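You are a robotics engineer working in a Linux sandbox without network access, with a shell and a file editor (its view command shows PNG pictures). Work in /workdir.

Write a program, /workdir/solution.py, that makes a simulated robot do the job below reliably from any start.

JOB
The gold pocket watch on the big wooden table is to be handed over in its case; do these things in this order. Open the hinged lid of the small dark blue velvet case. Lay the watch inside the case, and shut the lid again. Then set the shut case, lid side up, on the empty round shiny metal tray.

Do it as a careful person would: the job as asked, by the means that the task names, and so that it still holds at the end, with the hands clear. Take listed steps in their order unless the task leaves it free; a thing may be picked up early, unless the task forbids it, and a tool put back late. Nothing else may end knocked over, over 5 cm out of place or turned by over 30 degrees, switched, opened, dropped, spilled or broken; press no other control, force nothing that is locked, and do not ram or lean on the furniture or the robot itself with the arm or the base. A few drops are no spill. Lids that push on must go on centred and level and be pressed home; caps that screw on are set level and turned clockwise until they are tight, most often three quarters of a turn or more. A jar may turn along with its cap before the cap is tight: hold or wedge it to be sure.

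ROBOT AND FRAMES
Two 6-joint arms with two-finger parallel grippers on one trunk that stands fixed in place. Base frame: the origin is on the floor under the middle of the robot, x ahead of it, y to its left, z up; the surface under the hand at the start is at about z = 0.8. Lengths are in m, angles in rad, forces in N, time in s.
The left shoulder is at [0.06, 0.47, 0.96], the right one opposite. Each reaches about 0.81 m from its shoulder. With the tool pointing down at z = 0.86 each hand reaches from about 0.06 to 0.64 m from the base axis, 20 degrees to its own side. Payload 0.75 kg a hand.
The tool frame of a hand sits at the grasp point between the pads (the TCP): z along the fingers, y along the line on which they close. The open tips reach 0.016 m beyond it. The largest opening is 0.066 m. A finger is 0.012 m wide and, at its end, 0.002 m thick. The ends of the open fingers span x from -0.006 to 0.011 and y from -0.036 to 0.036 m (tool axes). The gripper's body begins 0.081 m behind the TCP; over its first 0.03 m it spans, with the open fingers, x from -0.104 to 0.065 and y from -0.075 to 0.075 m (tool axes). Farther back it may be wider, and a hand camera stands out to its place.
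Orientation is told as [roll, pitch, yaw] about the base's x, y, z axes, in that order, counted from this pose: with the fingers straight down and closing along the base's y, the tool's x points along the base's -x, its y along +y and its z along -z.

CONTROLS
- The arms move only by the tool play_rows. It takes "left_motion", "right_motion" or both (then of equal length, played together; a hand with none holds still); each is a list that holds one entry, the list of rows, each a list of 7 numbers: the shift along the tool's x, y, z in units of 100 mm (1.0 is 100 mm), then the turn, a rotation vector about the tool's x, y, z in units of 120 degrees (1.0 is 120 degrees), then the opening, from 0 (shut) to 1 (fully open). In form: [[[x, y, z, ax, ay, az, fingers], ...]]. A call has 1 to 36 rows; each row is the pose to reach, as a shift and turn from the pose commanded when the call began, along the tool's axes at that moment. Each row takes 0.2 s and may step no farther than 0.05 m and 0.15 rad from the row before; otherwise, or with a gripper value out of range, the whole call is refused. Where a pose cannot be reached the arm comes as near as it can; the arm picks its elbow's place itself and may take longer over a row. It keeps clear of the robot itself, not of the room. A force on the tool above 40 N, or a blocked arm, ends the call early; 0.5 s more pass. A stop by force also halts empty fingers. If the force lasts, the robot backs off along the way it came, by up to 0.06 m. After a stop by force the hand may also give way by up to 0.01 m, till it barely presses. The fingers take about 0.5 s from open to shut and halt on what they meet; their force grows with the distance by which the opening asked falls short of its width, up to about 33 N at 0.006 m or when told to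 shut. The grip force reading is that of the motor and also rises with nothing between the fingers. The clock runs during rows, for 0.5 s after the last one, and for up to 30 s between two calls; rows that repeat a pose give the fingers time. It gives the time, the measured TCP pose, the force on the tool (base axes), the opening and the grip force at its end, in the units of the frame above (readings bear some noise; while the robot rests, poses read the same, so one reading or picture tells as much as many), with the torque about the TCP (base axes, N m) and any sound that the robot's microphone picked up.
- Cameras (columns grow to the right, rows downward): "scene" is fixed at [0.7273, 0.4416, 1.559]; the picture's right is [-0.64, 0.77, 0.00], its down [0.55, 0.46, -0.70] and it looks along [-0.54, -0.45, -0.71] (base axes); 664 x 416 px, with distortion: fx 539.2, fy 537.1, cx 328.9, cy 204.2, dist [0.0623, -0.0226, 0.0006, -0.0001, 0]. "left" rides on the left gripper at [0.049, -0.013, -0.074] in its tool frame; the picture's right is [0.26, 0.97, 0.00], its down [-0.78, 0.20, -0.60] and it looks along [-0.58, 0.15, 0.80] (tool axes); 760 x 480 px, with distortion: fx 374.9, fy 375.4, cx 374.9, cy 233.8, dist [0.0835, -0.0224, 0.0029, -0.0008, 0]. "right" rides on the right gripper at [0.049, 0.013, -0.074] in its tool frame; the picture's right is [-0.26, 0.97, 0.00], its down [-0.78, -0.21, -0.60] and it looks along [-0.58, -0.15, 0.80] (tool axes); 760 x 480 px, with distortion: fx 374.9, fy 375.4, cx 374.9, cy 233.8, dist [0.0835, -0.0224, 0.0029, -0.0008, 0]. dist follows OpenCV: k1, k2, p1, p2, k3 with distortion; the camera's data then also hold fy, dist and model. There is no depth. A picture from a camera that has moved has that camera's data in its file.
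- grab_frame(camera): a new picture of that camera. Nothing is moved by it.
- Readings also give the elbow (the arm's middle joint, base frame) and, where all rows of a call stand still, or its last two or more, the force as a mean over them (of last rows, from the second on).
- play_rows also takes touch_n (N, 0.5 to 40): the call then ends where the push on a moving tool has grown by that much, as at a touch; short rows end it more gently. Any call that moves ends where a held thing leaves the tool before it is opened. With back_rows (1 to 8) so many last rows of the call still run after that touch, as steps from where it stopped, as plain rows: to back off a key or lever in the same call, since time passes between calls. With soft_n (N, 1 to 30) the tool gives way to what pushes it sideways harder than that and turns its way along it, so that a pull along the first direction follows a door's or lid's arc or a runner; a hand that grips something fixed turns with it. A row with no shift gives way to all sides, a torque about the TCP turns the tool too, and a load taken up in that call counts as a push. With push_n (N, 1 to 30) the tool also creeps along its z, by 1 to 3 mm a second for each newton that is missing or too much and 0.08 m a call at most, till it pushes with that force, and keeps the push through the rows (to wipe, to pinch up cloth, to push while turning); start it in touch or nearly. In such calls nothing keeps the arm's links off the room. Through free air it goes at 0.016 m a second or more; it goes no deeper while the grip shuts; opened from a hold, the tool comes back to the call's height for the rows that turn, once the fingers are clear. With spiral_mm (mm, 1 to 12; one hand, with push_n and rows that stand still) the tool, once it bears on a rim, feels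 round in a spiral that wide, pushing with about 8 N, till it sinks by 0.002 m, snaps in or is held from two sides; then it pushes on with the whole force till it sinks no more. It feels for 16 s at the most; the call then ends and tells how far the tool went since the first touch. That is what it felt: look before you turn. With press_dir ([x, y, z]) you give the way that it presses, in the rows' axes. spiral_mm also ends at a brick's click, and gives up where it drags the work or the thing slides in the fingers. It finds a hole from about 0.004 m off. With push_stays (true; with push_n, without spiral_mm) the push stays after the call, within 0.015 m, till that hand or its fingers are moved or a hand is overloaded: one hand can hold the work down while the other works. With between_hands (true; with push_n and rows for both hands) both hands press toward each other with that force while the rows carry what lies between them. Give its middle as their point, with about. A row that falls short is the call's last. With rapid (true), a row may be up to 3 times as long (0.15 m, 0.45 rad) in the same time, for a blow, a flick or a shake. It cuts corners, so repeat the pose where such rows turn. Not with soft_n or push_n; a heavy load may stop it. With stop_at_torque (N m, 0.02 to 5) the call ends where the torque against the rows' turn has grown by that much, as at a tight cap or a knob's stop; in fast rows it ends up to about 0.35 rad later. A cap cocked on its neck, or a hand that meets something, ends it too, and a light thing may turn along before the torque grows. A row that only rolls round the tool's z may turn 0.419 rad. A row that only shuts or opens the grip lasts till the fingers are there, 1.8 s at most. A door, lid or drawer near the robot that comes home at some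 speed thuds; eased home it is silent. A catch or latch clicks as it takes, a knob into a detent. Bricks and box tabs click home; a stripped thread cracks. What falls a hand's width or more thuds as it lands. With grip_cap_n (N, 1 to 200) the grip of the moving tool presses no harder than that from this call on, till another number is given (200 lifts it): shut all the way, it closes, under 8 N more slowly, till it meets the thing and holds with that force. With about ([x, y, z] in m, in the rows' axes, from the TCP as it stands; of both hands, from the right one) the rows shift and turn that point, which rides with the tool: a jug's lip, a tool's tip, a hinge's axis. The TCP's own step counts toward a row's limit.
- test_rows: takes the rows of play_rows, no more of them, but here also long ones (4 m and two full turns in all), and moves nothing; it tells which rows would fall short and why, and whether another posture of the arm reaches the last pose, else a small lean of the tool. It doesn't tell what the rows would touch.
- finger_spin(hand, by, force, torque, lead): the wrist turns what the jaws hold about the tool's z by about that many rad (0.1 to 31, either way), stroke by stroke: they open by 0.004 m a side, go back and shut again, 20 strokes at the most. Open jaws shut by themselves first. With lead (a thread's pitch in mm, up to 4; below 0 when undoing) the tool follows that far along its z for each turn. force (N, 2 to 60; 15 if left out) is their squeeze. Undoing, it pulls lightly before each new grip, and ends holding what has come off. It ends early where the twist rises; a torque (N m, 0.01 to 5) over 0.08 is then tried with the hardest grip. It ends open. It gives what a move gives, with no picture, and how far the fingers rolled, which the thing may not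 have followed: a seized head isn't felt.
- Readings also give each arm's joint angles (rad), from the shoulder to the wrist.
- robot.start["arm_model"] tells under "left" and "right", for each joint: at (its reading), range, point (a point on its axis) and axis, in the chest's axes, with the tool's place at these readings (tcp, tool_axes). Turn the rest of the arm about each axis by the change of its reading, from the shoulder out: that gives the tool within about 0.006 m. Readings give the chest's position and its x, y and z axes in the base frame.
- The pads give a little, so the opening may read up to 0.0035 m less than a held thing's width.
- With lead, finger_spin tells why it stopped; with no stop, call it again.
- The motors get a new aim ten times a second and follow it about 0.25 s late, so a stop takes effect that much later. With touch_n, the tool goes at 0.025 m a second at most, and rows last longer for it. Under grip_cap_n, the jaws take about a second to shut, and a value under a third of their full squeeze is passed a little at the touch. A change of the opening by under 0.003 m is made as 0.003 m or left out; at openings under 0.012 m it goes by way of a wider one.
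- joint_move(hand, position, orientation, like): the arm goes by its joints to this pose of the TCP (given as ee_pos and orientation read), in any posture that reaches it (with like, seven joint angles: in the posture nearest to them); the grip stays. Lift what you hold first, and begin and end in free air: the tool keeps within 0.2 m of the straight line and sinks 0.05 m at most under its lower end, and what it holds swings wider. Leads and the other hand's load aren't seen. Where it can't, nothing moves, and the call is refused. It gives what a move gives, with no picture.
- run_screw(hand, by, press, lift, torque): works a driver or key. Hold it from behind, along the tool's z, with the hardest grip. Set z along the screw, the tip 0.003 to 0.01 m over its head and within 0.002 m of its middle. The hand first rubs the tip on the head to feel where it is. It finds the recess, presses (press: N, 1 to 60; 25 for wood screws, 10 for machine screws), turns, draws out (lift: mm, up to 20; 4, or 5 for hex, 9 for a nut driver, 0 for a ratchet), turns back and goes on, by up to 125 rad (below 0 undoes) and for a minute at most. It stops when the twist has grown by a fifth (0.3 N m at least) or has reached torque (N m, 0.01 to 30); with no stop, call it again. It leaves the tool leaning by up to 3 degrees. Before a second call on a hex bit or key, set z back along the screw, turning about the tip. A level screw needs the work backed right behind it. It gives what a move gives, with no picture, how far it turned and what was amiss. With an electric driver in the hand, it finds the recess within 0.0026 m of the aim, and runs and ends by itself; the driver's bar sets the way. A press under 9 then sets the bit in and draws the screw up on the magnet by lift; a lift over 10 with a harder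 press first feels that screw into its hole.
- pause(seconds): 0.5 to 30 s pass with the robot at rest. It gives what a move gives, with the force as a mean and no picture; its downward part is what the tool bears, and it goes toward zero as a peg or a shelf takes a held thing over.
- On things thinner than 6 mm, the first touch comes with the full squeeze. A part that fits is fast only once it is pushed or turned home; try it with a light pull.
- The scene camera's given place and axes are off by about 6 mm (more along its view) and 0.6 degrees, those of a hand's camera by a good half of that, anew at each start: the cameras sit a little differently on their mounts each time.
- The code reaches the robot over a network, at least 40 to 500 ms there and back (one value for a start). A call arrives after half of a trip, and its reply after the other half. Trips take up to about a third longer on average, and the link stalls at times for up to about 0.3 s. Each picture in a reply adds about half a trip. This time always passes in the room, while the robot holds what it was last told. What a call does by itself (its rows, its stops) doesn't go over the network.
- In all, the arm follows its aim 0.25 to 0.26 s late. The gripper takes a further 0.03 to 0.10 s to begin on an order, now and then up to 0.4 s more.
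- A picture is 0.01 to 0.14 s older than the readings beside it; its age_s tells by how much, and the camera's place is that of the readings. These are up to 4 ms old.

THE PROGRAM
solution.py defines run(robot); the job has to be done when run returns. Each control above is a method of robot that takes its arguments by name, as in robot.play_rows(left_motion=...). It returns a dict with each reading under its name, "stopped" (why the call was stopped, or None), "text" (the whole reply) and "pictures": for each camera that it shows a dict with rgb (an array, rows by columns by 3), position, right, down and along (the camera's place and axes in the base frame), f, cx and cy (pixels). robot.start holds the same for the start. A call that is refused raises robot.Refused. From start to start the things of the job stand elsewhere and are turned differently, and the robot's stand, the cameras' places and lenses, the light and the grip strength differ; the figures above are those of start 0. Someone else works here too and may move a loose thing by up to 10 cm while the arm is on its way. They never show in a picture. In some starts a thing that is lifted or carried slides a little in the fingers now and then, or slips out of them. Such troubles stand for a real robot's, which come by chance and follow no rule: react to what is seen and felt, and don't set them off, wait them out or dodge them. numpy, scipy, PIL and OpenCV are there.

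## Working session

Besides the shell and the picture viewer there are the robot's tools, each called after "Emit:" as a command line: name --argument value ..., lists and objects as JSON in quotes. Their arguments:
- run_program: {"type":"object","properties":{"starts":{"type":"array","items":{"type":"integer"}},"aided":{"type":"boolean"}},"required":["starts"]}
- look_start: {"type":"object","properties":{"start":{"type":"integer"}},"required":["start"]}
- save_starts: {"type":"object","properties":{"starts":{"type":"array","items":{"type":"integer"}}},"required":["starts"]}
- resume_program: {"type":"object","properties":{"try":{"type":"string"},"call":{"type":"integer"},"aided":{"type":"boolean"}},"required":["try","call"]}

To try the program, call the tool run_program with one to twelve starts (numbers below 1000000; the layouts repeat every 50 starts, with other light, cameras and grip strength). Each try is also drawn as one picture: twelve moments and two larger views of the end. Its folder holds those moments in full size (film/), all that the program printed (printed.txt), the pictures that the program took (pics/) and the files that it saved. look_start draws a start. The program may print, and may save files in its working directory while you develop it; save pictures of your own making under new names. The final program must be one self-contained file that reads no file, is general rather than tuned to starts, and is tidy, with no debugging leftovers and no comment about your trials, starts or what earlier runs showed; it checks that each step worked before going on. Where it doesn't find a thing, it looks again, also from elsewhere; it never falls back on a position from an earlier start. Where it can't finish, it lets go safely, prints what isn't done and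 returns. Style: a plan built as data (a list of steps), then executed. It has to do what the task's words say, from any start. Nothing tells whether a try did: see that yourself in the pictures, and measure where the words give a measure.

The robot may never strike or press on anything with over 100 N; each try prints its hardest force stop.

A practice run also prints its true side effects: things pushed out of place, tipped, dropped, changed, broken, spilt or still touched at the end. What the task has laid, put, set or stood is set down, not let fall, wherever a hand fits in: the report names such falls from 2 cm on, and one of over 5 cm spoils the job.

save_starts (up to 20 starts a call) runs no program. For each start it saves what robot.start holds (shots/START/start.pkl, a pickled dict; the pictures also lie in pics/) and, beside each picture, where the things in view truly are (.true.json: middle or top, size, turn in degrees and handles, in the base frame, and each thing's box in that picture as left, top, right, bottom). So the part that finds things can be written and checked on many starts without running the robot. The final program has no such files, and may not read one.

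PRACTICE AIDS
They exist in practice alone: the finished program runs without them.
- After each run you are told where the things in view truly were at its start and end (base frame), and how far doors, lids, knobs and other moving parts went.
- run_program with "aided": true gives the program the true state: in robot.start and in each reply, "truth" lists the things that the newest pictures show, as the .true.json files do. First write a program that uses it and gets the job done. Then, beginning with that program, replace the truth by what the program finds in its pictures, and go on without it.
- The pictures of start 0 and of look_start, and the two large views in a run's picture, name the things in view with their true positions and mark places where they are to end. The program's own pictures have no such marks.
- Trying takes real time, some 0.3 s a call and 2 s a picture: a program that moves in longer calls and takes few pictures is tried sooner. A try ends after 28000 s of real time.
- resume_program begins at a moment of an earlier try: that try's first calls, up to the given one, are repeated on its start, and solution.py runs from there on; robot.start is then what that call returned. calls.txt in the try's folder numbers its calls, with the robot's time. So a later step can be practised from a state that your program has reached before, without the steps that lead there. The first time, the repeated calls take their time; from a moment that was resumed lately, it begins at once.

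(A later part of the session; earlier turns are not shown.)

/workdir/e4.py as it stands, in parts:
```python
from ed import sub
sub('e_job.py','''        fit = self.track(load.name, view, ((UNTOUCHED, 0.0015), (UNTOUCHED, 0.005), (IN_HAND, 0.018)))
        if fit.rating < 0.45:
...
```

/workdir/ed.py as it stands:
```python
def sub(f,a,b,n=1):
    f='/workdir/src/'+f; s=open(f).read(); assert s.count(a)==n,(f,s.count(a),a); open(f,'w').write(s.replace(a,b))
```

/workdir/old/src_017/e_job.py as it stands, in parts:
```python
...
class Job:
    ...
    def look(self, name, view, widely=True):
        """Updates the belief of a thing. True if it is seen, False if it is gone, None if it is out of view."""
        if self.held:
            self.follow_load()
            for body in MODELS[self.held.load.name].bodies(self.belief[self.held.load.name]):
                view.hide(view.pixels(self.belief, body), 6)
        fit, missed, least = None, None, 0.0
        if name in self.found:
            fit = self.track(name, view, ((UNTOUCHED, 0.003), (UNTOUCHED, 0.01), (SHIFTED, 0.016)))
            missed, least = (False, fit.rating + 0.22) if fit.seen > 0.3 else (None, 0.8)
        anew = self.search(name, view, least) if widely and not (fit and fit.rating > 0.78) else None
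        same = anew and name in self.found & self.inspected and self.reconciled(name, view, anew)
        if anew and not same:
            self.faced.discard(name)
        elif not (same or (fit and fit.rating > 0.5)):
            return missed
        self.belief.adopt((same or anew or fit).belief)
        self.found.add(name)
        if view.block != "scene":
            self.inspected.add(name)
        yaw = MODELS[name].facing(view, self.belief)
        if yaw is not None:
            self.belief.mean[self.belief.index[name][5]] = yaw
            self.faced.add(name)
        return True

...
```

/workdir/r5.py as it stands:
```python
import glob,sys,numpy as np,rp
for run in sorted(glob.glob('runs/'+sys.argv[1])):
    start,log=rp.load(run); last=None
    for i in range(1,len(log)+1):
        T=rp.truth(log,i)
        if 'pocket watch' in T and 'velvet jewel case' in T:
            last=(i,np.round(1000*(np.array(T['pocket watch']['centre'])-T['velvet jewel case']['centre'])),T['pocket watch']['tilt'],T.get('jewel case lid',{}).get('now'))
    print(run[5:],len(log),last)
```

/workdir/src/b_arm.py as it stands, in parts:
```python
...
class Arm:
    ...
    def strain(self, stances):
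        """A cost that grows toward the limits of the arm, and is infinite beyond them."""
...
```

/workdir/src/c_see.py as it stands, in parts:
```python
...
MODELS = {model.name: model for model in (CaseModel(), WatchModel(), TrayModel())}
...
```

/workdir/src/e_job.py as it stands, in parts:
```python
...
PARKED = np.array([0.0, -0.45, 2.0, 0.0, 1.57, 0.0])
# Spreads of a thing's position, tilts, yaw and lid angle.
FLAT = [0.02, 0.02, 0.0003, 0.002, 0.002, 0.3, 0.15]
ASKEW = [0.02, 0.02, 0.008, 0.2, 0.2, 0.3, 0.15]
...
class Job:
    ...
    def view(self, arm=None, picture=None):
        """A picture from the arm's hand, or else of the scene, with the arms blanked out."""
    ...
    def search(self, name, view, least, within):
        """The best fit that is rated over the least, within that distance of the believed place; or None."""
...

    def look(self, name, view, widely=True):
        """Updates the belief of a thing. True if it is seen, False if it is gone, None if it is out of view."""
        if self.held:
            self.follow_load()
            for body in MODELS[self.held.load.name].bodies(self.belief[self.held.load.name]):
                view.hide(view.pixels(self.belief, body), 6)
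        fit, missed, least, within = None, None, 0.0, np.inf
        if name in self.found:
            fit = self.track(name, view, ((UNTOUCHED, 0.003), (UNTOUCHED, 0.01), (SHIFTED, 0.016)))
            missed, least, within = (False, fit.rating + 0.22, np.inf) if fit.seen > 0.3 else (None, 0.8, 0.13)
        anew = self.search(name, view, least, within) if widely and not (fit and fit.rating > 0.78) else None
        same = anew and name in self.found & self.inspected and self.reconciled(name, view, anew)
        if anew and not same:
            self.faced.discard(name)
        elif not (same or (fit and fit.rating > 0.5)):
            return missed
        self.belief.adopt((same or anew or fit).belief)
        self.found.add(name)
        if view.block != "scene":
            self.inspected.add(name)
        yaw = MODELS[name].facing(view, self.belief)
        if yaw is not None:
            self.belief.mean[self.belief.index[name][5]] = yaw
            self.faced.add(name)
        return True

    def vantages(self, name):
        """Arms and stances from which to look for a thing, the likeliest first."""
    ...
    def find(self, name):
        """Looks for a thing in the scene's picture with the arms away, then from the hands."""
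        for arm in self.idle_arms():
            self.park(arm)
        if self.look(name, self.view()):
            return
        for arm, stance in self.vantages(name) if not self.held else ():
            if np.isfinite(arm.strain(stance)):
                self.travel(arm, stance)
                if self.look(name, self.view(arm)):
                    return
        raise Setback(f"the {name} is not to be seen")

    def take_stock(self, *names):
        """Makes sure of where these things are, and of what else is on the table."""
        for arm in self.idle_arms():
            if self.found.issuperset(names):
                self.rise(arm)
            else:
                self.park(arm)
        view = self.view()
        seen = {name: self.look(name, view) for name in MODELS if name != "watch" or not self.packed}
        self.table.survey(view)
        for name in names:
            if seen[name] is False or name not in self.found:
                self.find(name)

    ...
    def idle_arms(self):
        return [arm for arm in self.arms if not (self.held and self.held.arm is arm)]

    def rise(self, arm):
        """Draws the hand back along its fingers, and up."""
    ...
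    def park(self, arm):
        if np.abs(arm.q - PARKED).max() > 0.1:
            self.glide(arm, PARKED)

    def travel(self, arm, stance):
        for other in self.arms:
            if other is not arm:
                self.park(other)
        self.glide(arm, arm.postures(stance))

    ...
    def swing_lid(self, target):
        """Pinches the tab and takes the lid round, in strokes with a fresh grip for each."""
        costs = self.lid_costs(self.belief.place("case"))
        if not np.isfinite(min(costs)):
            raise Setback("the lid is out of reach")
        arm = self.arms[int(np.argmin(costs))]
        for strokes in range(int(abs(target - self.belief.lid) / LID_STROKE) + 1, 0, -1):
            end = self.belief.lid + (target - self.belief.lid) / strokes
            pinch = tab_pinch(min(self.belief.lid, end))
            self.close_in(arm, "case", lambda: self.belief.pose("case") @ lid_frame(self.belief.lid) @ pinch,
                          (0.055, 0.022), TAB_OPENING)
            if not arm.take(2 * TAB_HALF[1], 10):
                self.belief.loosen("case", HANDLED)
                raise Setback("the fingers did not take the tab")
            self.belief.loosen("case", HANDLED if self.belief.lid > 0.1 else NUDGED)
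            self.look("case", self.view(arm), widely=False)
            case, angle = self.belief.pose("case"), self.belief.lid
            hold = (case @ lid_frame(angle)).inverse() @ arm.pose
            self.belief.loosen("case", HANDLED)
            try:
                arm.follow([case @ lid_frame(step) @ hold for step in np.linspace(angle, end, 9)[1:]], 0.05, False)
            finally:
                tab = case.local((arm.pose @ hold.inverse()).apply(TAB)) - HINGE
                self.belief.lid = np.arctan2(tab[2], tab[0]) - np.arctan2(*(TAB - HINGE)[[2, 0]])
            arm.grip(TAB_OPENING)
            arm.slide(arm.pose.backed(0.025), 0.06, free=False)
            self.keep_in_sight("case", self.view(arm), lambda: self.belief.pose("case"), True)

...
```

Emit:
run_program --starts '[7023,7024,7026,7028,7030,7032,7035,7038,7039]' --aided true

```text
start 7023: the program ran to its end; ended at 309 s after 183 calls; force stops 0; side effects: none; picture: runs/029_start7023/film.png
truly, at the start (base frame, m): jewel case lid middle [0.309, -0.159, 0.829], turned to -0.0 degrees (shut 0.0, open 100.0); pocket watch middle [0.436, -0.089, 0.806], turned -172.0 degrees; jewel case inside top [0.309, -0.159, 0.806], turned 126.0 degrees; velvet jewel case middle [0.309, -0.159, 0.811], turned 126.0 degrees; tarnished salver middle [0.383, 0.185, 0.808], turned 123.0 degrees; napkin ring middle [0.32, -0.4, 0.813], turned 90.0 degrees; leather coaster middle [0.575, -0.41, 0.803], turned 90.0 degrees; leather coaster middle [0.575, -0.31, 0.803], turned 90.0 degrees; leather coaster middle [0.575, -0.21, 0.803], turned 90.0 degrees; walnut middle [0.594, -0.009, 0.82], turned -45.0 degrees; candle lighter middle [0.565, -0.62, 0.81], turned -90.0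 degrees; lighter trigger middle [0.565, -0.592, 0.823], slid to -0.0 (shut 0.0, open 0.005); walnut middle [0.594, -0.051, 0.82], turned 50.0 degrees; juice glass middle [0.6, 0.13, 0.843], turned 90.0 degrees; walnut middle [0.63, 0.012, 0.82], turned -78.0 degrees; nut dish middle [0.63, -0.03, 0.81], turned 90.0 degrees
truly, at the end (base frame, m): jewel case lid middle [0.382, 0.184, 0.833], turned to -0.0 degrees (shut 0.0, open 100.0); jewel case inside top [0.382, 0.184, 0.81], turned 76.0 degrees; velvet jewel case middle [0.382, 0.184, 0.815], turned 76.0 degrees; tarnished salver middle [0.383, 0.185, 0.808], turned 123.0 degrees; napkin ring middle [0.32, -0.4, 0.813], turned 90.0 degrees; lighter trigger middle [0.565, -0.592, 0.823], slid to -0.0 (shut 0.0, open 0.005); candle lighter middle [0.565, -0.62, 0.81], turned -90.0 degrees; leather coaster middle [0.575, -0.41, 0.803], turned 90.0 degrees; orange half middle [0.596, 0.33, 0.826], turned 90.0 degrees
truly, parts that move: jewel case lid turns from 0 (shut) to 100 (open) degrees: -0 at the start, -0 to 96.2 on the way, -0 at the end; lighter trigger slides from 0 (shut) to 5 (open) mm: -0 at the start, -0 to -0 on the way, -0 at the end
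Done: the watch is in its shut case on the tray.
calls 183 t 308 real 876 near (0.065, 'walnut')

start 7024: the program ran to its end; ended at 155 s after 123 calls; force stops 0; side effects: none; picture: runs/029_start7024/film.png
truly, at the start (base frame, m): jewel case lid middle [0.352, -0.224, 0.829], turned to -0.0 degrees (shut 0.0, open 100.0); pocket watch middle [0.278, -0.131, 0.806], turned -145.0 degrees; jewel case inside top [0.352, -0.224, 0.806], turned -5.0 degrees; velvet jewel case middle [0.352, -0.224, 0.811], turned -5.0 degrees; tarnished salver middle [0.338, 0.104, 0.808], turned -180.0 degrees; napkin ring middle [0.32, -0.45, 0.813], turned 90.0 degrees; walnut middle [0.594, -0.059, 0.82], turned -45.0 degrees; juice glass middle [0.6, 0.08, 0.843], turned 90.0 degrees; walnut middle [0.594, -0.101, 0.82], turned 50.0 degrees; walnut middle [0.63, -0.038, 0.82], turned -78.0 degrees; leather coaster middle [0.575, -0.46, 0.803], turned 90.0 degrees; leather coaster middle [0.575, -0.36, 0.803], turned 90.0 degrees; nut dish middle [0.63, -0.08, 0.81], turned 90.0 degrees; walnut middle [0.63, -0.122, 0.82], turned 102.0 degrees; walnut middle [0.666, -0.059, 0.82], turned -130.0 degrees; leather coaster middle [0.575, -0.26, 0.803], turned 90.0 degrees
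truly, at the end (base frame, m): jewel case lid middle [0.341, 0.105, 0.833], turned to -0.0 degrees (shut 0.0, open 100.0); jewel case inside top [0.341, 0.105, 0.81], turned -90.0 degrees; velvet jewel case middle [0.341, 0.105, 0.815], turned -90.0 degrees; tarnished salver middle [0.338, 0.104, 0.808], turned -180.0 degrees; napkin ring middle [0.32, -0.45, 0.813], turned 90.0 degrees; leather coaster middle [0.575, -0.46, 0.803], turned 90.0 degrees; leather coaster middle [0.575, -0.36, 0.803], turned 90.0 degrees; lighter trigger middle [0.565, -0.642, 0.823], slid to -0.0 (shut 0.0, open 0.005); candle lighter middle [0.565, -0.67, 0.81], turned -90.0 degrees; water jug middle [0.64, 0.62, 0.905], turned -70.0 degrees; orange half middle [0.596, 0.28, 0.826], turned 90.0 degrees; leather coaster middle [0.575, -0.26, 0.803], turned 90.0 degrees
truly, parts that move: jewel case lid turns from 0 (shut) to 100 (open) degrees: -0 at the start, -0 to 100 on the way, -0 at the end; lighter trigger slides from 0 (shut) to 5 (open) mm: -0 at the start, -0 to -0 on the way, -0 at the end
Done: the watch is in its shut case on the tray.
calls 123 t 154 real 410 near (0.058, 'leather coaster')

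start 7026: the program ran to its end; ended at 256 s after 175 calls; force stops 0; side effects: none; picture: runs/029_start7026/film.png
truly, at the start (base frame, m): jewel case lid middle [0.468, -0.126, 0.829], turned to -0.0 degrees (shut 0.0, open 100.0); pocket watch middle [0.413, 0.071, 0.806], turned -129.0 degrees; jewel case inside top [0.468, -0.126, 0.806], turned -114.0 degrees; velvet jewel case middle [0.468, -0.126, 0.811], turned -114.0 degrees; tarnished salver middle [0.389, 0.229, 0.808], turned -96.0 degrees; walnut middle [0.594, 0.041, 0.82], turned -45.0 degrees; napkin ring middle [0.32, -0.35, 0.813], turned 90.0 degrees; juice glass middle [0.6, 0.18, 0.843], turned 90.0 degrees; walnut middle [0.594, -0.001, 0.82], turned 50.0 degrees; walnut middle [0.63, 0.062, 0.82], turned -78.0 degrees; nut dish middle [0.63, 0.02, 0.81], turned 90.0 degrees; walnut middle [0.63, -0.022, 0.82], turned 102.0 degrees; leather coaster middle [0.575, -0.16, 0.803], turned 90.0 degrees; walnut middle [0.666, 0.041, 0.82], turned -130.0 degrees; walnut middle [0.666, -0.001, 0.82], turned 135.0 degrees; leather coaster middle [0.575, -0.26, 0.803], turned 90.0 degrees
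truly, at the end (base frame, m): jewel case lid middle [0.391, 0.231, 0.833], turned to -0.0 degrees (shut 0.0, open 100.0); jewel case inside top [0.391, 0.23, 0.81], turned -105.0 degrees; velvet jewel case middle [0.391, 0.23, 0.815], turned -105.0 degrees; tarnished salver middle [0.389, 0.229, 0.808], turned -96.0 degrees; napkin ring middle [0.32, -0.35, 0.813], turned 90.0 degrees; lighter trigger middle [0.565, -0.542, 0.823], slid to -0.0 (shut 0.0, open 0.005); candle lighter middle [0.565, -0.57, 0.81], turned -90.0 degrees; leather coaster middle [0.575, -0.36, 0.803], turned 90.0 degrees; leather coaster middle [0.575, -0.26, 0.803], turned 90.0 degrees
truly, parts that move: jewel case lid turns from 0 (shut) to 100 (open) degrees: -0 at the start, -0 to 99.1 on the way, -0 at the end; lighter trigger slides from 0 (shut) to 5 (open) mm: -0 at the start, -0 to -0 on the way, -0 at the end
Done: the watch is in its shut case on the tray.
calls 175 t 256 real 750 near (0.035, 'leather coaster')

start 7028: the program ran to its end; ended at 292 s after 162 calls; force stops 0; side effects: none; picture: runs/029_start7028/film.png
truly, at the start (base frame, m): jewel case lid middle [0.433, -0.127, 0.829], turned to -0.0 degrees (shut 0.0, open 100.0); pocket watch middle [0.33, -0.026, 0.806], turned -142.0 degrees; jewel case inside top [0.433, -0.127, 0.806], turned 152.0 degrees; velvet jewel case middle [0.433, -0.127, 0.811], turned 152.0 degrees; tarnished salver middle [0.422, 0.142, 0.808], turned 12.0 degrees; napkin ring middle [0.37, -0.4, 0.813], turned 90.0 degrees; juice glass middle [0.65, 0.13, 0.843], turned 90.0 degrees; walnut middle [0.644, -0.009, 0.82], turned -45.0 degrees; leather coaster middle [0.625, -0.21, 0.803], turned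 90.0 degrees; walnut middle [0.644, -0.051, 0.82], turned 50.0 degrees; leather coaster middle [0.625, -0.31, 0.803], turned 90.0 degrees; walnut middle [0.68, 0.012, 0.82], turned -78.0 degrees; nut dish middle [0.68, -0.03, 0.81], turned 90.0 degrees; leather coaster middle [0.625, -0.41, 0.803], turned 90.0 degrees; walnut middle [0.68, -0.072, 0.82], turned 102.0 degrees; walnut middle [0.716, -0.009, 0.82], turned -130.0 degrees
truly, at the end (base frame, m): jewel case lid middle [0.422, 0.143, 0.833], turned to -0.0 degrees (shut 0.0, open 100.0); jewel case inside top [0.422, 0.143, 0.81], turned -90.0 degrees; velvet jewel case middle [0.422, 0.143, 0.815], turned -90.0 degrees; tarnished salver middle [0.422, 0.142, 0.808], turned 12.0 degrees; napkin ring middle [0.37, -0.4, 0.813], turned 90.0 degrees; lighter trigger middle [0.615, -0.592, 0.823], slid to -0.0 (shut 0.0, open 0.005); candle lighter middle [0.615, -0.62, 0.81], turned -90.0 degrees; leather coaster middle [0.625, -0.41, 0.803], turned 90.0 degrees
truly, parts that move: jewel case lid turns from 0 (shut) to 100 (open) degrees: -0 at the start, -0 to 98.6 on the way, -0 at the end; lighter trigger slides from 0 (shut) to 5 (open) mm: -0 at the start, -0 to -0 on the way, -0 at the end
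Done: the watch is in its shut case on the tray.
calls 162 t 291 real 795 near (0.092, 'side plate')

start 7030: the program ran to its end; ended at 208 s after 138 calls; force stops 0; side effects: none; picture: runs/029_start7030/film.png
truly, at the start (base frame, m): jewel case lid middle [0.38, -0.259, 0.829], turned to -0.0 degrees (shut 0.0, open 100.0); pocket watch middle [0.414, -0.059, 0.806], turned 128.0 degrees; jewel case inside top [0.38, -0.259, 0.806], turned -14.0 degrees; velvet jewel case middle [0.38, -0.259, 0.811], turned -14.0 degrees; tarnished salver middle [0.412, 0.188, 0.808], turned -172.0 degrees; napkin ring middle [0.32, -0.4, 0.813], turned 90.0 degrees; leather coaster middle [0.575, -0.31, 0.803], turned 90.0 degrees; leather coaster middle [0.575, -0.41, 0.803], turned 90.0 degrees; walnut middle [0.594, -0.009, 0.82], turned -45.0 degrees; walnut middle [0.594, -0.051, 0.82], turned 50.0 degrees; leather coaster middle [0.575, -0.21, 0.803], turned 90.0 degrees; juice glass middle [0.6, 0.13, 0.843], turned 90.0 degrees; walnut middle [0.63, 0.012, 0.82], turned -78.0 degrees; walnut middle [0.63, -0.072, 0.82], turned 102.0 degrees; nut dish middle [0.63, -0.03, 0.81], turned 90.0 degrees; candle lighter middle [0.565, -0.62, 0.81], turned -90.0 degrees
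truly, at the end (base frame, m): jewel case lid middle [0.412, 0.189, 0.833], turned to -0.0 degrees (shut 0.0, open 100.0); jewel case inside top [0.412, 0.189, 0.81], turned 0.0 degrees; velvet jewel case middle [0.412, 0.189, 0.815], turned 0.0 degrees; tarnished salver middle [0.412, 0.188, 0.808], turned -172.0 degrees; napkin ring middle [0.32, -0.4, 0.813], turned 90.0 degrees; lighter trigger middle [0.565, -0.592, 0.823], slid to -0.0 (shut 0.0, open 0.005); candle lighter middle [0.565, -0.62, 0.81], turned -90.0 degrees; leather coaster middle [0.575, -0.41, 0.803], turned 90.0 degrees; leather coaster middle [0.575, -0.31, 0.803], turned 90.0 degrees
truly, parts that move: jewel case lid turns from 0 (shut) to 100 (open) degrees: -0 at the start, -0 to 100 on the way, -0 at the end; lighter trigger slides from 0 (shut) to 5 (open) mm: -0 at the start, -0 to -0 on the way, -0 at the end
Done: the watch is in its shut case on the tray.
calls 138 t 208 real 568 near (0.049, 'napkin ring')

start 7032: the program ran to its end; ended at 196 s after 152 calls; force stops 0; side effects: none; picture: runs/029_start7032/film.png
truly, at the start (base frame, m): jewel case lid middle [0.386, -0.211, 0.829], turned to -0.0 degrees (shut 0.0, open 100.0); pocket watch middle [0.368, -0.108, 0.806], turned -67.0 degrees; jewel case inside top [0.386, -0.211, 0.806], turned 100.0 degrees; velvet jewel case middle [0.386, -0.211, 0.811], turned 100.0 degrees; tarnished salver middle [0.343, 0.114, 0.808], turned -92.0 degrees; napkin ring middle [0.32, -0.45, 0.813], turned 90.0 degrees; leather coaster middle [0.575, -0.36, 0.803], turned 90.0 degrees; leather coaster middle [0.575, -0.46, 0.803], turned 90.0 degrees; leather coaster middle [0.575, -0.26, 0.803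], turned 90.0 degrees; walnut middle [0.594, -0.059, 0.82], turned -45.0 degrees; juice glass middle [0.6, 0.08, 0.843], turned 90.0 degrees; walnut middle [0.594, -0.101, 0.82], turned 50.0 degrees; walnut middle [0.63, -0.038, 0.82], turned -78.0 degrees; candle lighter middle [0.565, -0.67, 0.81], turned -90.0 degrees; nut dish middle [0.63, -0.08, 0.81], turned 90.0 degrees; walnut middle [0.63, -0.122, 0.82], turned 102.0 degrees
truly, at the end (base frame, m): jewel case lid middle [0.342, 0.115, 0.833], turned to -0.0 degrees (shut 0.0, open 100.0); pocket watch middle [0.341, 0.112, 0.816], turned 0.0 degrees; jewel case inside top [0.342, 0.115, 0.81], turned 60.0 degrees; velvet jewel case middle [0.342, 0.115, 0.815], turned 60.0 degrees; tarnished salver middle [0.343, 0.114, 0.808], turned -92.0 degrees; napkin ring middle [0.32, -0.45, 0.813], turned 90.0 degrees; leather coaster middle [0.575, -0.46, 0.803], turned 90.0 degrees; leather coaster middle [0.575, -0.36, 0.803], turned 90.0 degrees; lighter trigger middle [0.565, -0.642, 0.823], slid to -0.0 (shut 0.0, open 0.005); candle lighter middle [0.565, -0.67, 0.81], turned -90.0 degrees; water jug middle [0.64, 0.62, 0.905], turned -70.0 degrees; orange half middle [0.596, 0.28, 0.826], turned 90.0 degrees; leather coaster middle [0.575, -0.26, 0.803], turned 90.0 degrees
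truly, parts that move: jewel case lid turns from 0 (shut) to 100 (open) degrees: -0 at the start, -0 to 95.9 on the way, -0 at the end; lighter trigger slides from 0 (shut) to 5 (open) mm: -0 at the start, -0 to -0 on the way, -0 at the end
lay the watch in the case: the watch does not show where it was
Done: the watch is in its shut case on the tray.
calls 152 t 196 real 536 near (0.05, 'juice glass')

start 7035: the program ran to its end; ended at 187 s after 150 calls; force stops 0; side effects: none; picture: runs/029_start7035/film.png
truly, at the start (base frame, m): jewel case lid middle [0.414, -0.109, 0.829], turned to -0.0 degrees (shut 0.0, open 100.0); pocket watch middle [0.288, -0.129, 0.806], turned -175.0 degrees; jewel case inside top [0.414, -0.109, 0.806], turned -161.0 degrees; velvet jewel case middle [0.414, -0.109, 0.811], turned -161.0 degrees; tarnished salver middle [0.332, 0.221, 0.808], turned 16.0 degrees; napkin ring middle [0.32, -0.4, 0.813], turned 90.0 degrees; juice glass middle [0.6, 0.13, 0.843], turned 90.0 degrees; leather coaster middle [0.575, -0.21, 0.803], turned 90.0 degrees; walnut middle [0.594, -0.009, 0.82], turned -45.0 degrees; leather coaster middle [0.575, -0.31, 0.803], turned 90.0 degrees; walnut middle [0.594, -0.051, 0.82], turned 50.0 degrees; walnut middle [0.63, 0.012, 0.82], turned -78.0 degrees; walnut middle [0.63, -0.072, 0.82], turned 102.0 degrees; nut dish middle [0.63, -0.03, 0.81], turned 90.0 degrees; leather coaster middle [0.575, -0.41, 0.803], turned 90.0 degrees; orange half middle [0.63, 0.27, 0.826], turned 90.0 degrees
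truly, at the end (base frame, m): jewel case lid middle [0.332, 0.217, 0.833], turned to -0.0 degrees (shut 0.0, open 100.0); jewel case inside top [0.332, 0.217, 0.81], turned -164.0 degrees; velvet jewel case middle [0.332, 0.217, 0.815], turned -164.0 degrees; tarnished salver middle [0.332, 0.221, 0.808], turned 16.0 degrees; napkin ring middle [0.32, -0.4, 0.813], turned 90.0 degrees; lighter trigger middle [0.565, -0.592, 0.823], slid to -0.0 (shut 0.0, open 0.005); candle lighter middle [0.565, -0.62, 0.81], turned -90.0 degrees; leather coaster middle [0.575, -0.41, 0.803], turned 90.0 degrees; orange half middle [0.596, 0.33, 0.826], turned 90.0 degrees; leather coaster middle [0.575, -0.31, 0.803], turned 90.0 degrees; water jug middle [0.64, 0.67, 0.905], turned -70.0 degrees
truly, parts that move: jewel case lid turns from 0 (shut) to 100 (open) degrees: -0 at the start, -0 to 96.9 on the way, -0 at the end; lighter trigger slides from 0 (shut) to 5 (open) mm: -0 at the start, -0 to -0 on the way, -0 at the end
Done: the watch is in its shut case on the tray.
calls 150 t 187 real 531 near (0.082, 'walnut')

start 7038: the program ran to its end; ended at 255 s after 178 calls; force stops 0; side effects: none; picture: runs/029_start7038/film.png
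truly, at the start (base frame, m): jewel case lid middle [0.334, -0.169, 0.829], turned to -0.0 degrees (shut 0.0, open 100.0); pocket watch middle [0.411, -0.014, 0.806], turned 52.0 degrees; jewel case inside top [0.334, -0.169, 0.806], turned 17.0 degrees; velvet jewel case middle [0.334, -0.169, 0.811], turned 17.0 degrees; tarnished salver middle [0.401, 0.192, 0.808], turned -7.0 degrees; napkin ring middle [0.32, -0.4, 0.813], turned 90.0 degrees; juice glass middle [0.6, 0.13, 0.843], turned 90.0 degrees; walnut middle [0.594, -0.009, 0.82], turned -45.0 degrees; walnut middle [0.594, -0.051, 0.82], turned 50.0 degrees; walnut middle [0.63, 0.012, 0.82], turned -78.0 degrees; nut dish middle [0.63, -0.03, 0.81], turned 90.0 degrees; walnut middle [0.63, -0.072, 0.82], turned 102.0 degrees; leather coaster middle [0.575, -0.31, 0.803], turned 90.0 degrees; walnut middle [0.666, -0.009, 0.82], turned -130.0 degrees; leather coaster middle [0.575, -0.21, 0.803], turned 90.0 degrees; leather coaster middle [0.575, -0.41, 0.803], turned 90.0 degrees
truly, at the end (base frame, m): jewel case lid middle [0.399, 0.191, 0.833], turned to -0.0 degrees (shut 0.0, open 100.0); jewel case inside top [0.399, 0.191, 0.81], turned -1.0 degrees; velvet jewel case middle [0.399, 0.191, 0.815], turned -1.0 degrees; tarnished salver middle [0.401, 0.192, 0.808], turned -7.0 degrees; napkin ring middle [0.32, -0.4, 0.813], turned 90.0 degrees; lighter trigger middle [0.565, -0.592, 0.823], slid to -0.0 (shut 0.0, open 0.005); candle lighter middle [0.565, -0.62, 0.81], turned -90.0 degrees; leather coaster middle [0.575, -0.41, 0.803], turned 90.0 degrees; leather coaster middle [0.575, -0.31, 0.803], turned 90.0 degrees; orange half middle [0.599, 0.329, 0.823], turned 90.0 degrees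; water jug middle [0.64, 0.67, 0.905], turned -70.0 degrees
truly, parts that move: jewel case lid turns from 0 (shut) to 100 (open) degrees: -0 at the start, -0 to 100 on the way, -0 at the end; lighter trigger slides from 0 (shut) to 5 (open) mm: -0 at the start, -0 to -0 on the way, -0 at the end
set the case on the tray: the tray is not as it was
set the case on the tray: the tray is not as it was
Done: the watch is in its shut case on the tray.
calls 178 t 254 real 724 near (0.0, 'orange half')

start 7039: the program ran to its end; ended at 201 s after 142 calls; force stops 0; side effects: none; picture: runs/029_start7039/film.png
truly, at the start (base frame, m): jewel case lid middle [0.437, -0.289, 0.829], turned to -0.0 degrees (shut 0.0, open 100.0); pocket watch middle [0.25, -0.118, 0.806], turned -169.0 degrees; jewel case inside top [0.437, -0.289, 0.806], turned 83.0 degrees; velvet jewel case middle [0.437, -0.289, 0.811], turned 83.0 degrees; tarnished salver middle [0.375, 0.171, 0.808], turned -122.0 degrees; napkin ring middle [0.32, -0.45, 0.813], turned 90.0 degrees; juice glass middle [0.6, 0.08, 0.843], turned 90.0 degrees; walnut middle [0.594, -0.059, 0.82], turned -45.0 degrees; walnut middle [0.594, -0.101, 0.82], turned 50.0 degrees; walnut middle [0.63, -0.038, 0.82], turned -78.0 degrees; nut dish middle [0.63, -0.08, 0.81], turned 90.0 degrees; walnut middle [0.63, -0.122, 0.82], turned 102.0 degrees; walnut middle [0.666, -0.059, 0.82], turned -130.0 degrees; leather coaster middle [0.575, -0.36, 0.803], turned 90.0 degrees; walnut middle [0.666, -0.101, 0.82], turned 135.0 degrees; leather coaster middle [0.575, -0.26, 0.803], turned 90.0 degrees
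truly, at the end (base frame, m): jewel case lid middle [0.373, 0.177, 0.833], turned to -0.0 degrees (shut 0.0, open 100.0); jewel case inside top [0.372, 0.177, 0.81], turned 61.0 degrees; velvet jewel case middle [0.372, 0.177, 0.815], turned 61.0 degrees; tarnished salver middle [0.375, 0.171, 0.808], turned -122.0 degrees; napkin ring middle [0.32, -0.45, 0.813], turned 90.0 degrees; leather coaster middle [0.575, -0.46, 0.803], turned 90.0 degrees; lighter trigger middle [0.565, -0.642, 0.823], slid to -0.0 (shut 0.0, open 0.005); candle lighter middle [0.565, -0.67, 0.81], turned -90.0 degrees; leather coaster middle [0.575, -0.36, 0.803], turned 90.0 degrees; water jug middle [0.64, 0.62, 0.905], turned -70.0 degrees; orange half middle [0.596, 0.28, 0.826], turned 90.0 degrees; leather coaster middle [0.575, -0.26, 0.803], turned 90.0 degrees
truly, parts that move: jewel case lid turns from 0 (shut) to 100 (open) degrees: -0 at the start, -0 to 95.5 on the way, -0 at the end; lighter trigger slides from 0 (shut) to 5 (open) mm: -0 at the start, -0 to -0 on the way, -0 at the end
lay the watch in the case: the right arm was stopped: stopped in row 12 (right hand): the held thing left the tool; the commanded pose is now the measured one
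Done: the watch is in its shut case on the tray.
calls 142 t 201 real 603 near (0.034, 'napkin ring')
```

```bash
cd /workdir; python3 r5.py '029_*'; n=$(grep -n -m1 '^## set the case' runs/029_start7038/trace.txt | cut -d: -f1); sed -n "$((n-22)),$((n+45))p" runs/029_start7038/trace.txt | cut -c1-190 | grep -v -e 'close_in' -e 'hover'
```

```text
029_start7023 183 (146, array([1., 3., 1.]), 0, -0.0)
029_start7024 123 (93, array([-1.,  0.,  1.]), 0, -0.0)
029_start7026 175 (139, array([-1.,  2.,  1.]), 0, -0.0)
029_start7028 162 (135, array([0., 1., 1.]), 0, -0.0)
029_start7030 138 (109, array([1., 0., 1.]), 0, -0.0)
029_start7032 152 (152, array([-1., -3.,  1.]), 0, -0.0)
029_start7035 150 (95, array([2., 0., 1.]), 0, -0.0)
029_start7038 178 (120, array([ 2., -1.,  1.]), 0, -0.0)
029_start7039 142 (142, array([-1., -2.,  1.]), 0, -0.0)
129   192  check left  0.98/0.85/0.5 case [321.1 -63.1 799.9] tilt[0.1 0.0] yaw[-119.4] lid[-0.2] ERR[-5.9 1.8 -0.1] [0.6] ttilt 0 tlid -0.0 grip[0.2 -18.2 5.7][-90.3 12.4] w59.5
129   192 lift 
130   195  > left [304.0 -53.2 835.7][150.3 11.8] miss[-1.1 1.0 -6.2] q[0.5 10.2 0.8 2.0 0.2 0.6] F[  0.6  -2.2 -10.4]
131   195  check left  0.99/0.85/0.1 case [319.9 -61.9 829.7] tilt[0.7 0.4] yaw[-119.4] lid[-0.2] ERR[-7.0 0.9 -0.3] [0.6] ttilt 1 tlid -0.0 grip[0.2 -18.2 5.7][-90.3 12.5] w59.5
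132   195 look scene None 0.00/0.00/0.0 0.00/0.00/0.0 0.00/0.00/0.0 tray [391.9 193.8 800.0] tilt[0.0 0.0] yaw[0.2] ERR[-9.1 1.8 0.0] ttilt 0
132   195 move case cost 0.9 left grip[0.2 -18.2 5.7][-90.3 12.5] to[391.9 193.8 804.0][270.0] final True (0.0s)
132   195 carry  tray
133   199  > left [346.3 101.4 835.7][168.6 12.1] miss[-1.5 0.3 -3.9] q[3.9 6.5 3.7 -5.9 -3.8 6.9] F[  9.7 -15.8  -6.2]
134   199  look left None 1.00/0.11/0.5 1.00/0.11/0.5 1.00/0.12/0.5 tray [391.9 193.8 800.0] tilt[0.0 0.0] yaw[0.2] ERR[-9.1 1.8 0.0] ttilt 0
135   199  look scene None 0.00/0.00/0.0 0.00/0.00/0.0 0.00/0.00/0.0 tray [391.9 193.8 800.0] tilt[0.0 0.0] yaw[0.2] ERR[-9.1 1.8 0.0] ttilt 0
136   202  > left [374.0 193.9 839.4][179.8 12.1] miss[0.4 0.2 -2.3] q[-1.7 8.2 -4.6 2.8 3.3 -2.2] F[ 11.9 -12.3  -7.1]
136   202 set_down  tray
137   202  check left  0.85/0.85/0.2 0.85/0.85/0.2 0.85/0.85/0.2 case [392.2 194.2 833.5] tilt[0.5 0.4] yaw[-89.8] lid[-0.2] ERR[-5.7 1.1 1.5] [0.2] ttilt 1 tlid -0.0 grip[0.2 -18.2 5.8][-90
137   202  look left True 0.65/0.21/0.4 0.65/0.21/0.4 0.71/0.21/0.4 tray [393.8 193.7 800.0] tilt[0.0 0.0] yaw[0.3] ERR[-7.2 1.7 -0.0] ttilt 0
138   204  > left [375.8 195.4 820.4][179.8 12.3] miss[0.2 1.9 -1.3] q[-4.7 1.7 2.1 3.3 0.0 -5.5] F[ 1.1 -1.7  4. ]
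139   204  check left  0.74/0.85/0.0 0.74/0.85/0.0 0.74/0.85/0.0 case [394.0 195.7 814.6] tilt[0.0 0.2] yaw[-89.8] lid[-0.2] ERR[-6.0 1.7 1.6] [0.2] ttilt 0 tlid -0.0 grip[0.2 -18.2 5.8][-90
139   204  look left None 1.00/0.14/0.2 1.00/0.14/0.2 1.00/0.14/0.2 tray [393.8 193.7 800.0] tilt[0.0 0.0] yaw[0.3] ERR[-7.2 1.7 -0.0] ttilt 0
140   204  look scene True 0.98/0.60/0.1 tray [393.5 193.8 800.0] tilt[0.0 0.0] yaw[0.4] ERR[-7.5 1.8 -0.0] ttilt 0
141   207  > left [376.8 193.7 811.9][-179.9 12.5] miss[1.5 0.2 3.1] q[-3.0 -4.6 -5.6 2.7 9.2 -0.9] F[ 0.5 -0.1 12. ]
142   207  check left  0.68/0.85/0.2 0.68/0.85/0.1 0.68/0.85/0.1 0.35/0.87/1.6 0.11/0.89/2.3 case [395.0 194.1 806.1] tilt[-0.0 -0.1] yaw[-89.5] lid[-0.2] ERR[-5.0 2.1 2.1] [0.5] ttilt 0 tli
142   207  look left None 1.00/0.09/0.1 1.00/0.09/0.1 1.00/0.09/0.1 tray [393.5 193.8 800.0] tilt[0.0 0.0] yaw[0.4] ERR[-7.5 1.8 -0.0] ttilt 0
143   207  look scene True 0.68/0.57/0.2 0.68/0.57/0.2 0.70/0.57/0.3 0.90/0.53/0.1 0.70/0.57/0.2 tray [633.1 314.9 800.0] tilt[0.0 -0.0] yaw[-0.0] ERR[232.1 122.9 0.0] ttilt 0
## set the case on the tray: the tray is not as it was
143   207 recover 
143   207 lift 
144   210  > left [374.7 191.9 839.0][179.7 12.2] miss[-2.0 -1.7 -2.8] q[3.5 4.8 3.0 6.9 -7.4 -6.9] F[  0.5  -1.  -12.2]
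145   210  check left  0.86/0.85/0.2 0.86/0.85/0.2 0.85/0.85/0.2 case [392.9 192.2 833.2] tilt[0.1 0.3] yaw[-89.9] lid[-0.2] ERR[-6.0 1.2 2.2] [0.1] ttilt 0 tlid -0.0 grip[0.2 -18.2 5.8][-90
146   210 look scene True 1.00/0.47/0.0 tray [633.0 314.8 800.0] tilt[0.0 -0.0] yaw[-0.1] ERR[232.0 122.8 0.0] ttilt 0
146   210 move case cost 38.2 left grip[0.2 -18.2 5.8][-90.4 12.6] to[633.0 314.8 804.0][270.0] final True (0.5s)
146   210 carry  tray
147   215  > left [524.4 271.4 914.5][179.6 12.2] miss[-0.1 0.4 -1.4] q[-3.1 2.3 0.5 6.9 -0.0 -5.8] F[-18.    7.3  -4.1]
148   215  look left True 0.00/0.30/1.1 0.00/0.30/1.1 0.77/0.35/1.4 tray [624.5 316.5 800.0] tilt[0.0 -0.0] yaw[-0.4] ERR[223.5 124.5 0.0] ttilt 0
  !! near 149 (0.0, 'orange half')
149   219  > left [615.2 314.4 849.7][179.5 13.3] miss[0.4 -0.1 7.9] q[0.2 -18.0 8.1 -1.0 -4.4 -2.4] F[ 9.8 -4.7 15.9]
149   219 set_down  tray
150   219  check left  0.96/0.85/0.1 case [633.5 314.6 844.2] tilt[0.0 -0.8] yaw[-90.2] lid[-0.2] ERR[-4.6 -1.4 3.2] [-0.2] ttilt 1 tlid -0.0 grip[0.2 -18.2 5.7][-90.3 12.6] w59.5
150   219  look left True 0.76/0.20/0.7 0.76/0.20/0.7 0.85/0.20/0.7 tray [624.6 319.7 800.0] tilt[0.0 -0.0] yaw[-0.2] ERR[223.6 127.7 0.0] ttilt 0
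  !! near 151 (0.0, 'orange half')
151   222  > left [618.9 313.2 847.4][179.5 14.8] miss[3.5 -4.4 25.6] q[6.6 -42.7 -3.6 -3.6 6.3 3.0] F[ 5.2 -4.3 27.8]
152   222  check left  0.98/0.85/0.1 case [637.4 313.4 842.7] tilt[-0.4 -2.7] yaw[-90.1] lid[-0.2] ERR[-4.1 -1.5 2.7] [-0.1] ttilt 3 tlid -0.0 grip[0.2 -18.2 5.6][-90.3 12.2] w59.5
152   222  look left None 0.86/0.18/0.2 0.86/0.18/0.2 0.86/0.18/0.2 tray [624.6 319.7 800.0] tilt[0.0 -0.0] yaw[-0.2] ERR[223.6 127.7 0.0] ttilt 0
153   222  look scene True 0.47/0.66/0.4 0.47/0.66/0.4 0.50/0.66/0.4 0.99/1.00/0.2 0.14/0.72/0.3 tray [390.9 193.4 800.0] tilt[0.0 0.0] yaw[0.2] ERR[-10.1 1.4 0.0] ttilt 0
## set the case on the tray: the tray is not as it was
153   222 recover 
153   222 lift 
154   222  check left  0.97/0.85/0.1 case [637.4 313.4 842.6] tilt[-0.4 -2.6] yaw[-90.1] lid[-0.2] ERR[-4.1 -1.6 2.6] [-0.1] ttilt 3 tlid -0.0 grip[0.2 -18.2 5.6][-90.3 12.2] w59.5
155   222 look scene True 0.99/1.00/0.0 tray [390.9 193.4 800.0] tilt[0.0 0.0] yaw[0.3] ERR[-10.1 1.4 -0.0] ttilt 0
155   222 move case cost 0.9 left grip[0.2 -18.2 5.6][-90.3 12.2] to[390.9 193.4 804.0][270.0] final True (0.0s)
155   222 carry  tray
156   227  > left [453.1 236.2 916.6][179.3 13.2] miss[0.5 -0.0 -2.7] q[-0.4 7.1 -1.5 -0.5 -1.0 -6.1] F[15.6 -9.2 -5.4]
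157   227  look left None 0.55/0.06/0.2 0.55/0.06/0.2 0.55/0.06/0.2 tray [390.9 193.4 800.0] tilt[0.0 0.0] yaw[0.3] ERR[-10.1 1.4 -0.0] ttilt 0
158   227  look scene True 0.97/1.00/0.0 tray [390.9 193.4 800.0] tilt[0.0 0.0] yaw[0.4] ERR[-10.1 1.4 -0.0] ttilt 0
159   231  > left [370.2 193.8 839.8][179.6 11.9] miss[-2.4 0.4 -1.9] q[5.0 3.3 1.5 -3.3 6.6 4.0] F[ 0.1 -1.5  5.5]
159   231 set_down  tray
160   231  check left  0.87/0.85/0.1 0.87/0.85/0.1 0.87/0.85/0.1 case [388.4 194.1 833.9] tilt[0.9 0.7] yaw[-90.1] lid[-0.2] ERR[-5.5 0.9 1.9] [-0.1] ttilt 1 tlid -0.0 grip[0.2 -18.2 5.6][-9
160   231  look left True 0.63/0.21/0.4 0.63/0.21/0.4 0.68/0.22/0.6 tray [393.3 193.4 800.0] tilt[0.0 0.0] yaw[0.2] ERR[-7.7 1.4 -0.0] ttilt 0
161   233  > left [374.8 194.3 819.4][179.8 12.4] miss[-0.2 1.1 -2.2] q[-2.0 3.6 2.9 0.8 -3.5 4.4] F[ 0.7 -2.7  4.2]
162   233  check left  0.71/0.85/0.2 0.72/0.85/0.2 0.72/0.85/0.1 case [393.0 194.5 813.7] tilt[-0.1 0.1] yaw[-89.9] lid[-0.2] ERR[-4.9 1.5 1.7] [0.1] ttilt 0 tlid -0.0 grip[0.2 -18.2 5.7][-9
162   233  look left None 1.00/0.14/0.4 1.00/0.14/0.4 1.00/0.15/0.3 tray [393.3 193.4 800.0] tilt[0.0 0.0] yaw[0.2] ERR[-7.7 1.4 -0.0] ttilt 0
163   233  look scene True 0.93/0.60/0.2 tray [392.8 193.4 800.0] tilt[0.0 0.0] yaw[0.1] ERR[-8.2 1.4 -0.0] ttilt 0
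164   236  > left [374.8 193.5 812.0][179.7 12.7] miss[0.2 0.3 3.4] q[-0.9 -8.7 0.4 1.6 5.4 1.6] F[ 1.8 -0.7 13.8]
165   236  check left  0.69/0.85/0.1 0.69/0.85/0.1 0.69/0.85/0.1 0.37/0.87/1.6 0.10/0.86/1.8 case [393.0 193.7 806.4] tilt[-0.1 -0.1] yaw[-90.0] lid[-0.2] ERR[-5.0 1.7 2.4] [-0.0] ttilt 0 tl
165   236  look left None 0.94/0.08/0.1 0.94/0.08/0.1 1.00/0.09/0.1 tray [392.8 193.4 800.0] tilt[0.0 0.0] yaw[0.1] ERR[-8.2 1.4 -0.0] ttilt 0
166   236  look scene True 0.62/0.57/0.2 0.62/0.57/0.2 0.72/0.57/0.3 0.88/0.56/0.2 1.00/0.53/0.3 tray [391.4 192.6 800.0] tilt[0.0 0.0] yaw[0.5] ERR[-9.6 0.6 -0.0] ttilt 0
167   239  > left [375.0 193.1 812.0][179.5 12.8] miss[1.7 0.8 4.4] q[-4.1 -9.9 -1.6 1.3 6.1 -4.8] F[-0.3 -0.1 15.2]
168   239  check left  0.68/0.85/0.1 0.68/0.85/0.1 0.68/0.85/0.1 0.36/0.87/1.6 0.10/0.86/2.1 case [393.2 193.3 806.4] tilt[-0.1 -0.1] yaw[-90.2] lid[-0.2] ERR[-5.8 1.3 2.4] [0.8] ttilt 0 tli
168   239  look left None 1.00/0.09/0.1 1.00/0.09/0.1 1.00/0.09/0.1 tray [391.4 192.6 800.0] tilt[0.0 0.0] yaw[0.5] ERR[-9.6 0.6 -0.0] ttilt 0
169   239  look scene True 0.72/0.57/0.2 0.72/0.57/0.2 0.80/0.57/0.2 tray [390.7 191.6 800.0] tilt[0.0 0.0] yaw[0.8] ERR[-10.3 -0.4 -0.0] ttilt 0
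```

```bash
cd /workdir && ls runs/029_start7038 | grep -e d143 -e d148 -e d006; python3 - <<'E'
import cv2,glob,numpy as np
a=cv2.imread(glob.glob('runs/029_start7038/d143_scene_tray.jpg')[0]); b=cv2.imread(glob.glob('runs/029_start7038/d00*_scene_tray.jpg')[-1])
cv2.imwrite('v/x.png',np.hstack([a,b]))
E
```

```text
d006_scene_case.jpg
d006_scene_tray.jpg
d006_scene_watch.jpg
d143_scene_tray.jpg
d148_left_tray.jpg
```

View /workdir/v/x.png

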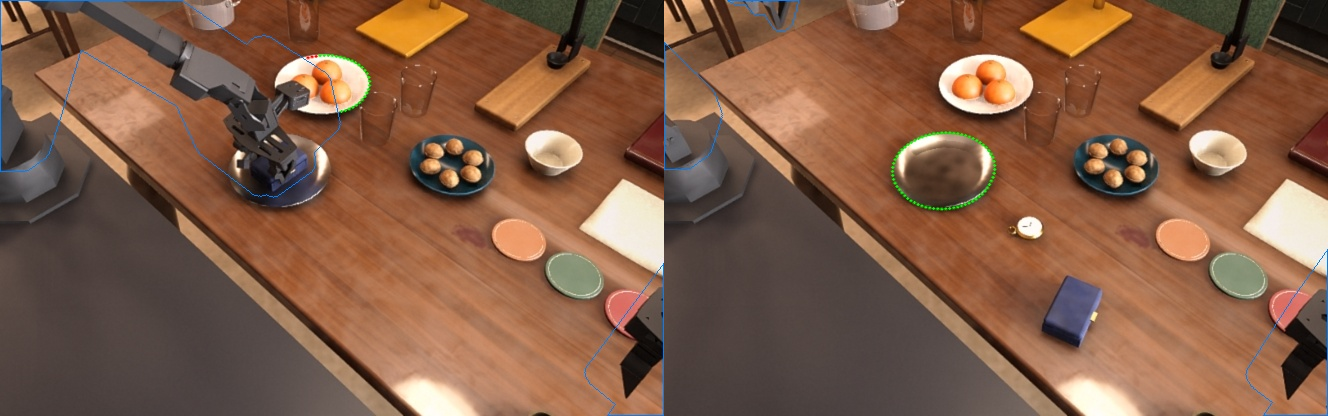

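```bash
cd /workdir && cp -r src old/src_029 && python3 - <<'E'
from ed import sub
sub('e_job.py','''    def look(self, name, view, widely=True):
        """Updates the belief of a thing. True if it is seen, False if it is gone, None if it is out of view."""
''','''    def look(self, name, view, within=NEARBY):
        """Updates the belief of a thing. True if it is seen, False if it is gone, None if it is out of view.

        It is sought within that distance of its believed place, since other things may look like it.
        """
''')
sub('e_job.py','''        fit, missed, least, within = None, None, 0.0, np.inf
''','''        fit, missed, least = None, None, 0.0
''')
sub('e_job.py','''            missed, least, within = (False, fit.rating + 0.22, np.inf) if fit.seen > 0.3 else (None, 0.8, 0.13)
        anew = self.search(name, view, least, within) if widely and not (fit and fit.rating > 0.78) else None
''','''            missed, least = (False, fit.rating + 0.22) if fit.seen > 0.3 else (None, 0.8)
        anew = self.search(name, view, least, within) if within and not (fit and fit.rating > 0.78) else None
''')
sub('e_job.py','''        if self.look(name, self.view()):
            return
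        for arm, stance in self.vantages(name) if not self.held else ():
            if np.isfinite(arm.strain(stance)):
                self.travel(arm, stance)
                if self.look(name, self.view(arm)):
''','''        if self.look(name, self.view(), NEARBY if self.held else ANYWHERE):
            return
        for arm, stance in self.vantages(name) if not self.held else ():
            if np.isfinite(arm.strain(stance)):
                self.travel(arm, stance)
                if self.look(name, self.view(arm), ANYWHERE):
''')
sub('e_job.py','''        seen = {name: self.look(name, view) for name in MODELS if name != "watch" or not self.packed}
''','''        seen = {name: self.look(name, view, ANYWHERE if lost else NEARBY)
                for name in MODELS if name != "watch" or not self.packed}
''')
sub('e_job.py','''        for arm in self.idle_arms():
            if self.found.issuperset(names):
                self.rise(arm)
            else:
                self.park(arm)
''','''        lost = set(names) - self.found
        for arm in self.idle_arms():
            if lost:
                self.park(arm)
            else:
                self.rise(arm)
''')
sub('e_job.py','''ANYWHERE if lost else NEARBY''','''ANYWHERE if name in lost else NEARBY''')
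sub('e_job.py','''self.view(arm), widely=False)''','''self.view(arm), within=0.0)''')
sub('e_job.py','''# Spreads of a thing's position, tilts, yaw and lid angle.
''','''NEARBY, ANYWHERE = 0.14, np.inf
# Spreads of a thing's position, tilts, yaw and lid angle.
''')
E
grep -n "self.look(\|take_stock(\|found\.\(discard\|clear\|add\)" src/e_job.py
```

```text
108:        self.found.add(name)
130:        if self.look(name, self.view(), NEARBY if self.held else ANYWHERE):
135:                if self.look(name, self.view(arm), ANYWHERE):
139:    def take_stock(self, *names):
148:        seen = {name: self.look(name, view, ANYWHERE if name in lost else NEARBY)
158:        seen = self.look(name, view)
160:            seen = self.look(name, self.view())
162:            self.found.discard(name)
243:            self.found.discard(self.held.load.name)
368:        self.found.add(load.name)
371:        self.look(load.name, self.view(arm))
388:                    self.found.discard(load.name)
393:                self.look(holder, self.view())
420:                self.look("case", self.view(arm))
437:            self.look("case", self.view(arm), within=0.0)
456:        self.take_stock()
458:        self.found.clear()
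459:        self.take_stock(*MODELS)
464:            self.take_stock("case")
477:            self.take_stock("case", "watch")
496:        if not (self.look("case", view) and self.look("watch", view) and self.watch_lies_inside()):
499:        self.found.discard("watch")
503:            self.take_stock("case")
508:            self.take_stock("case", "tray")
520:        self.take_stock()
```

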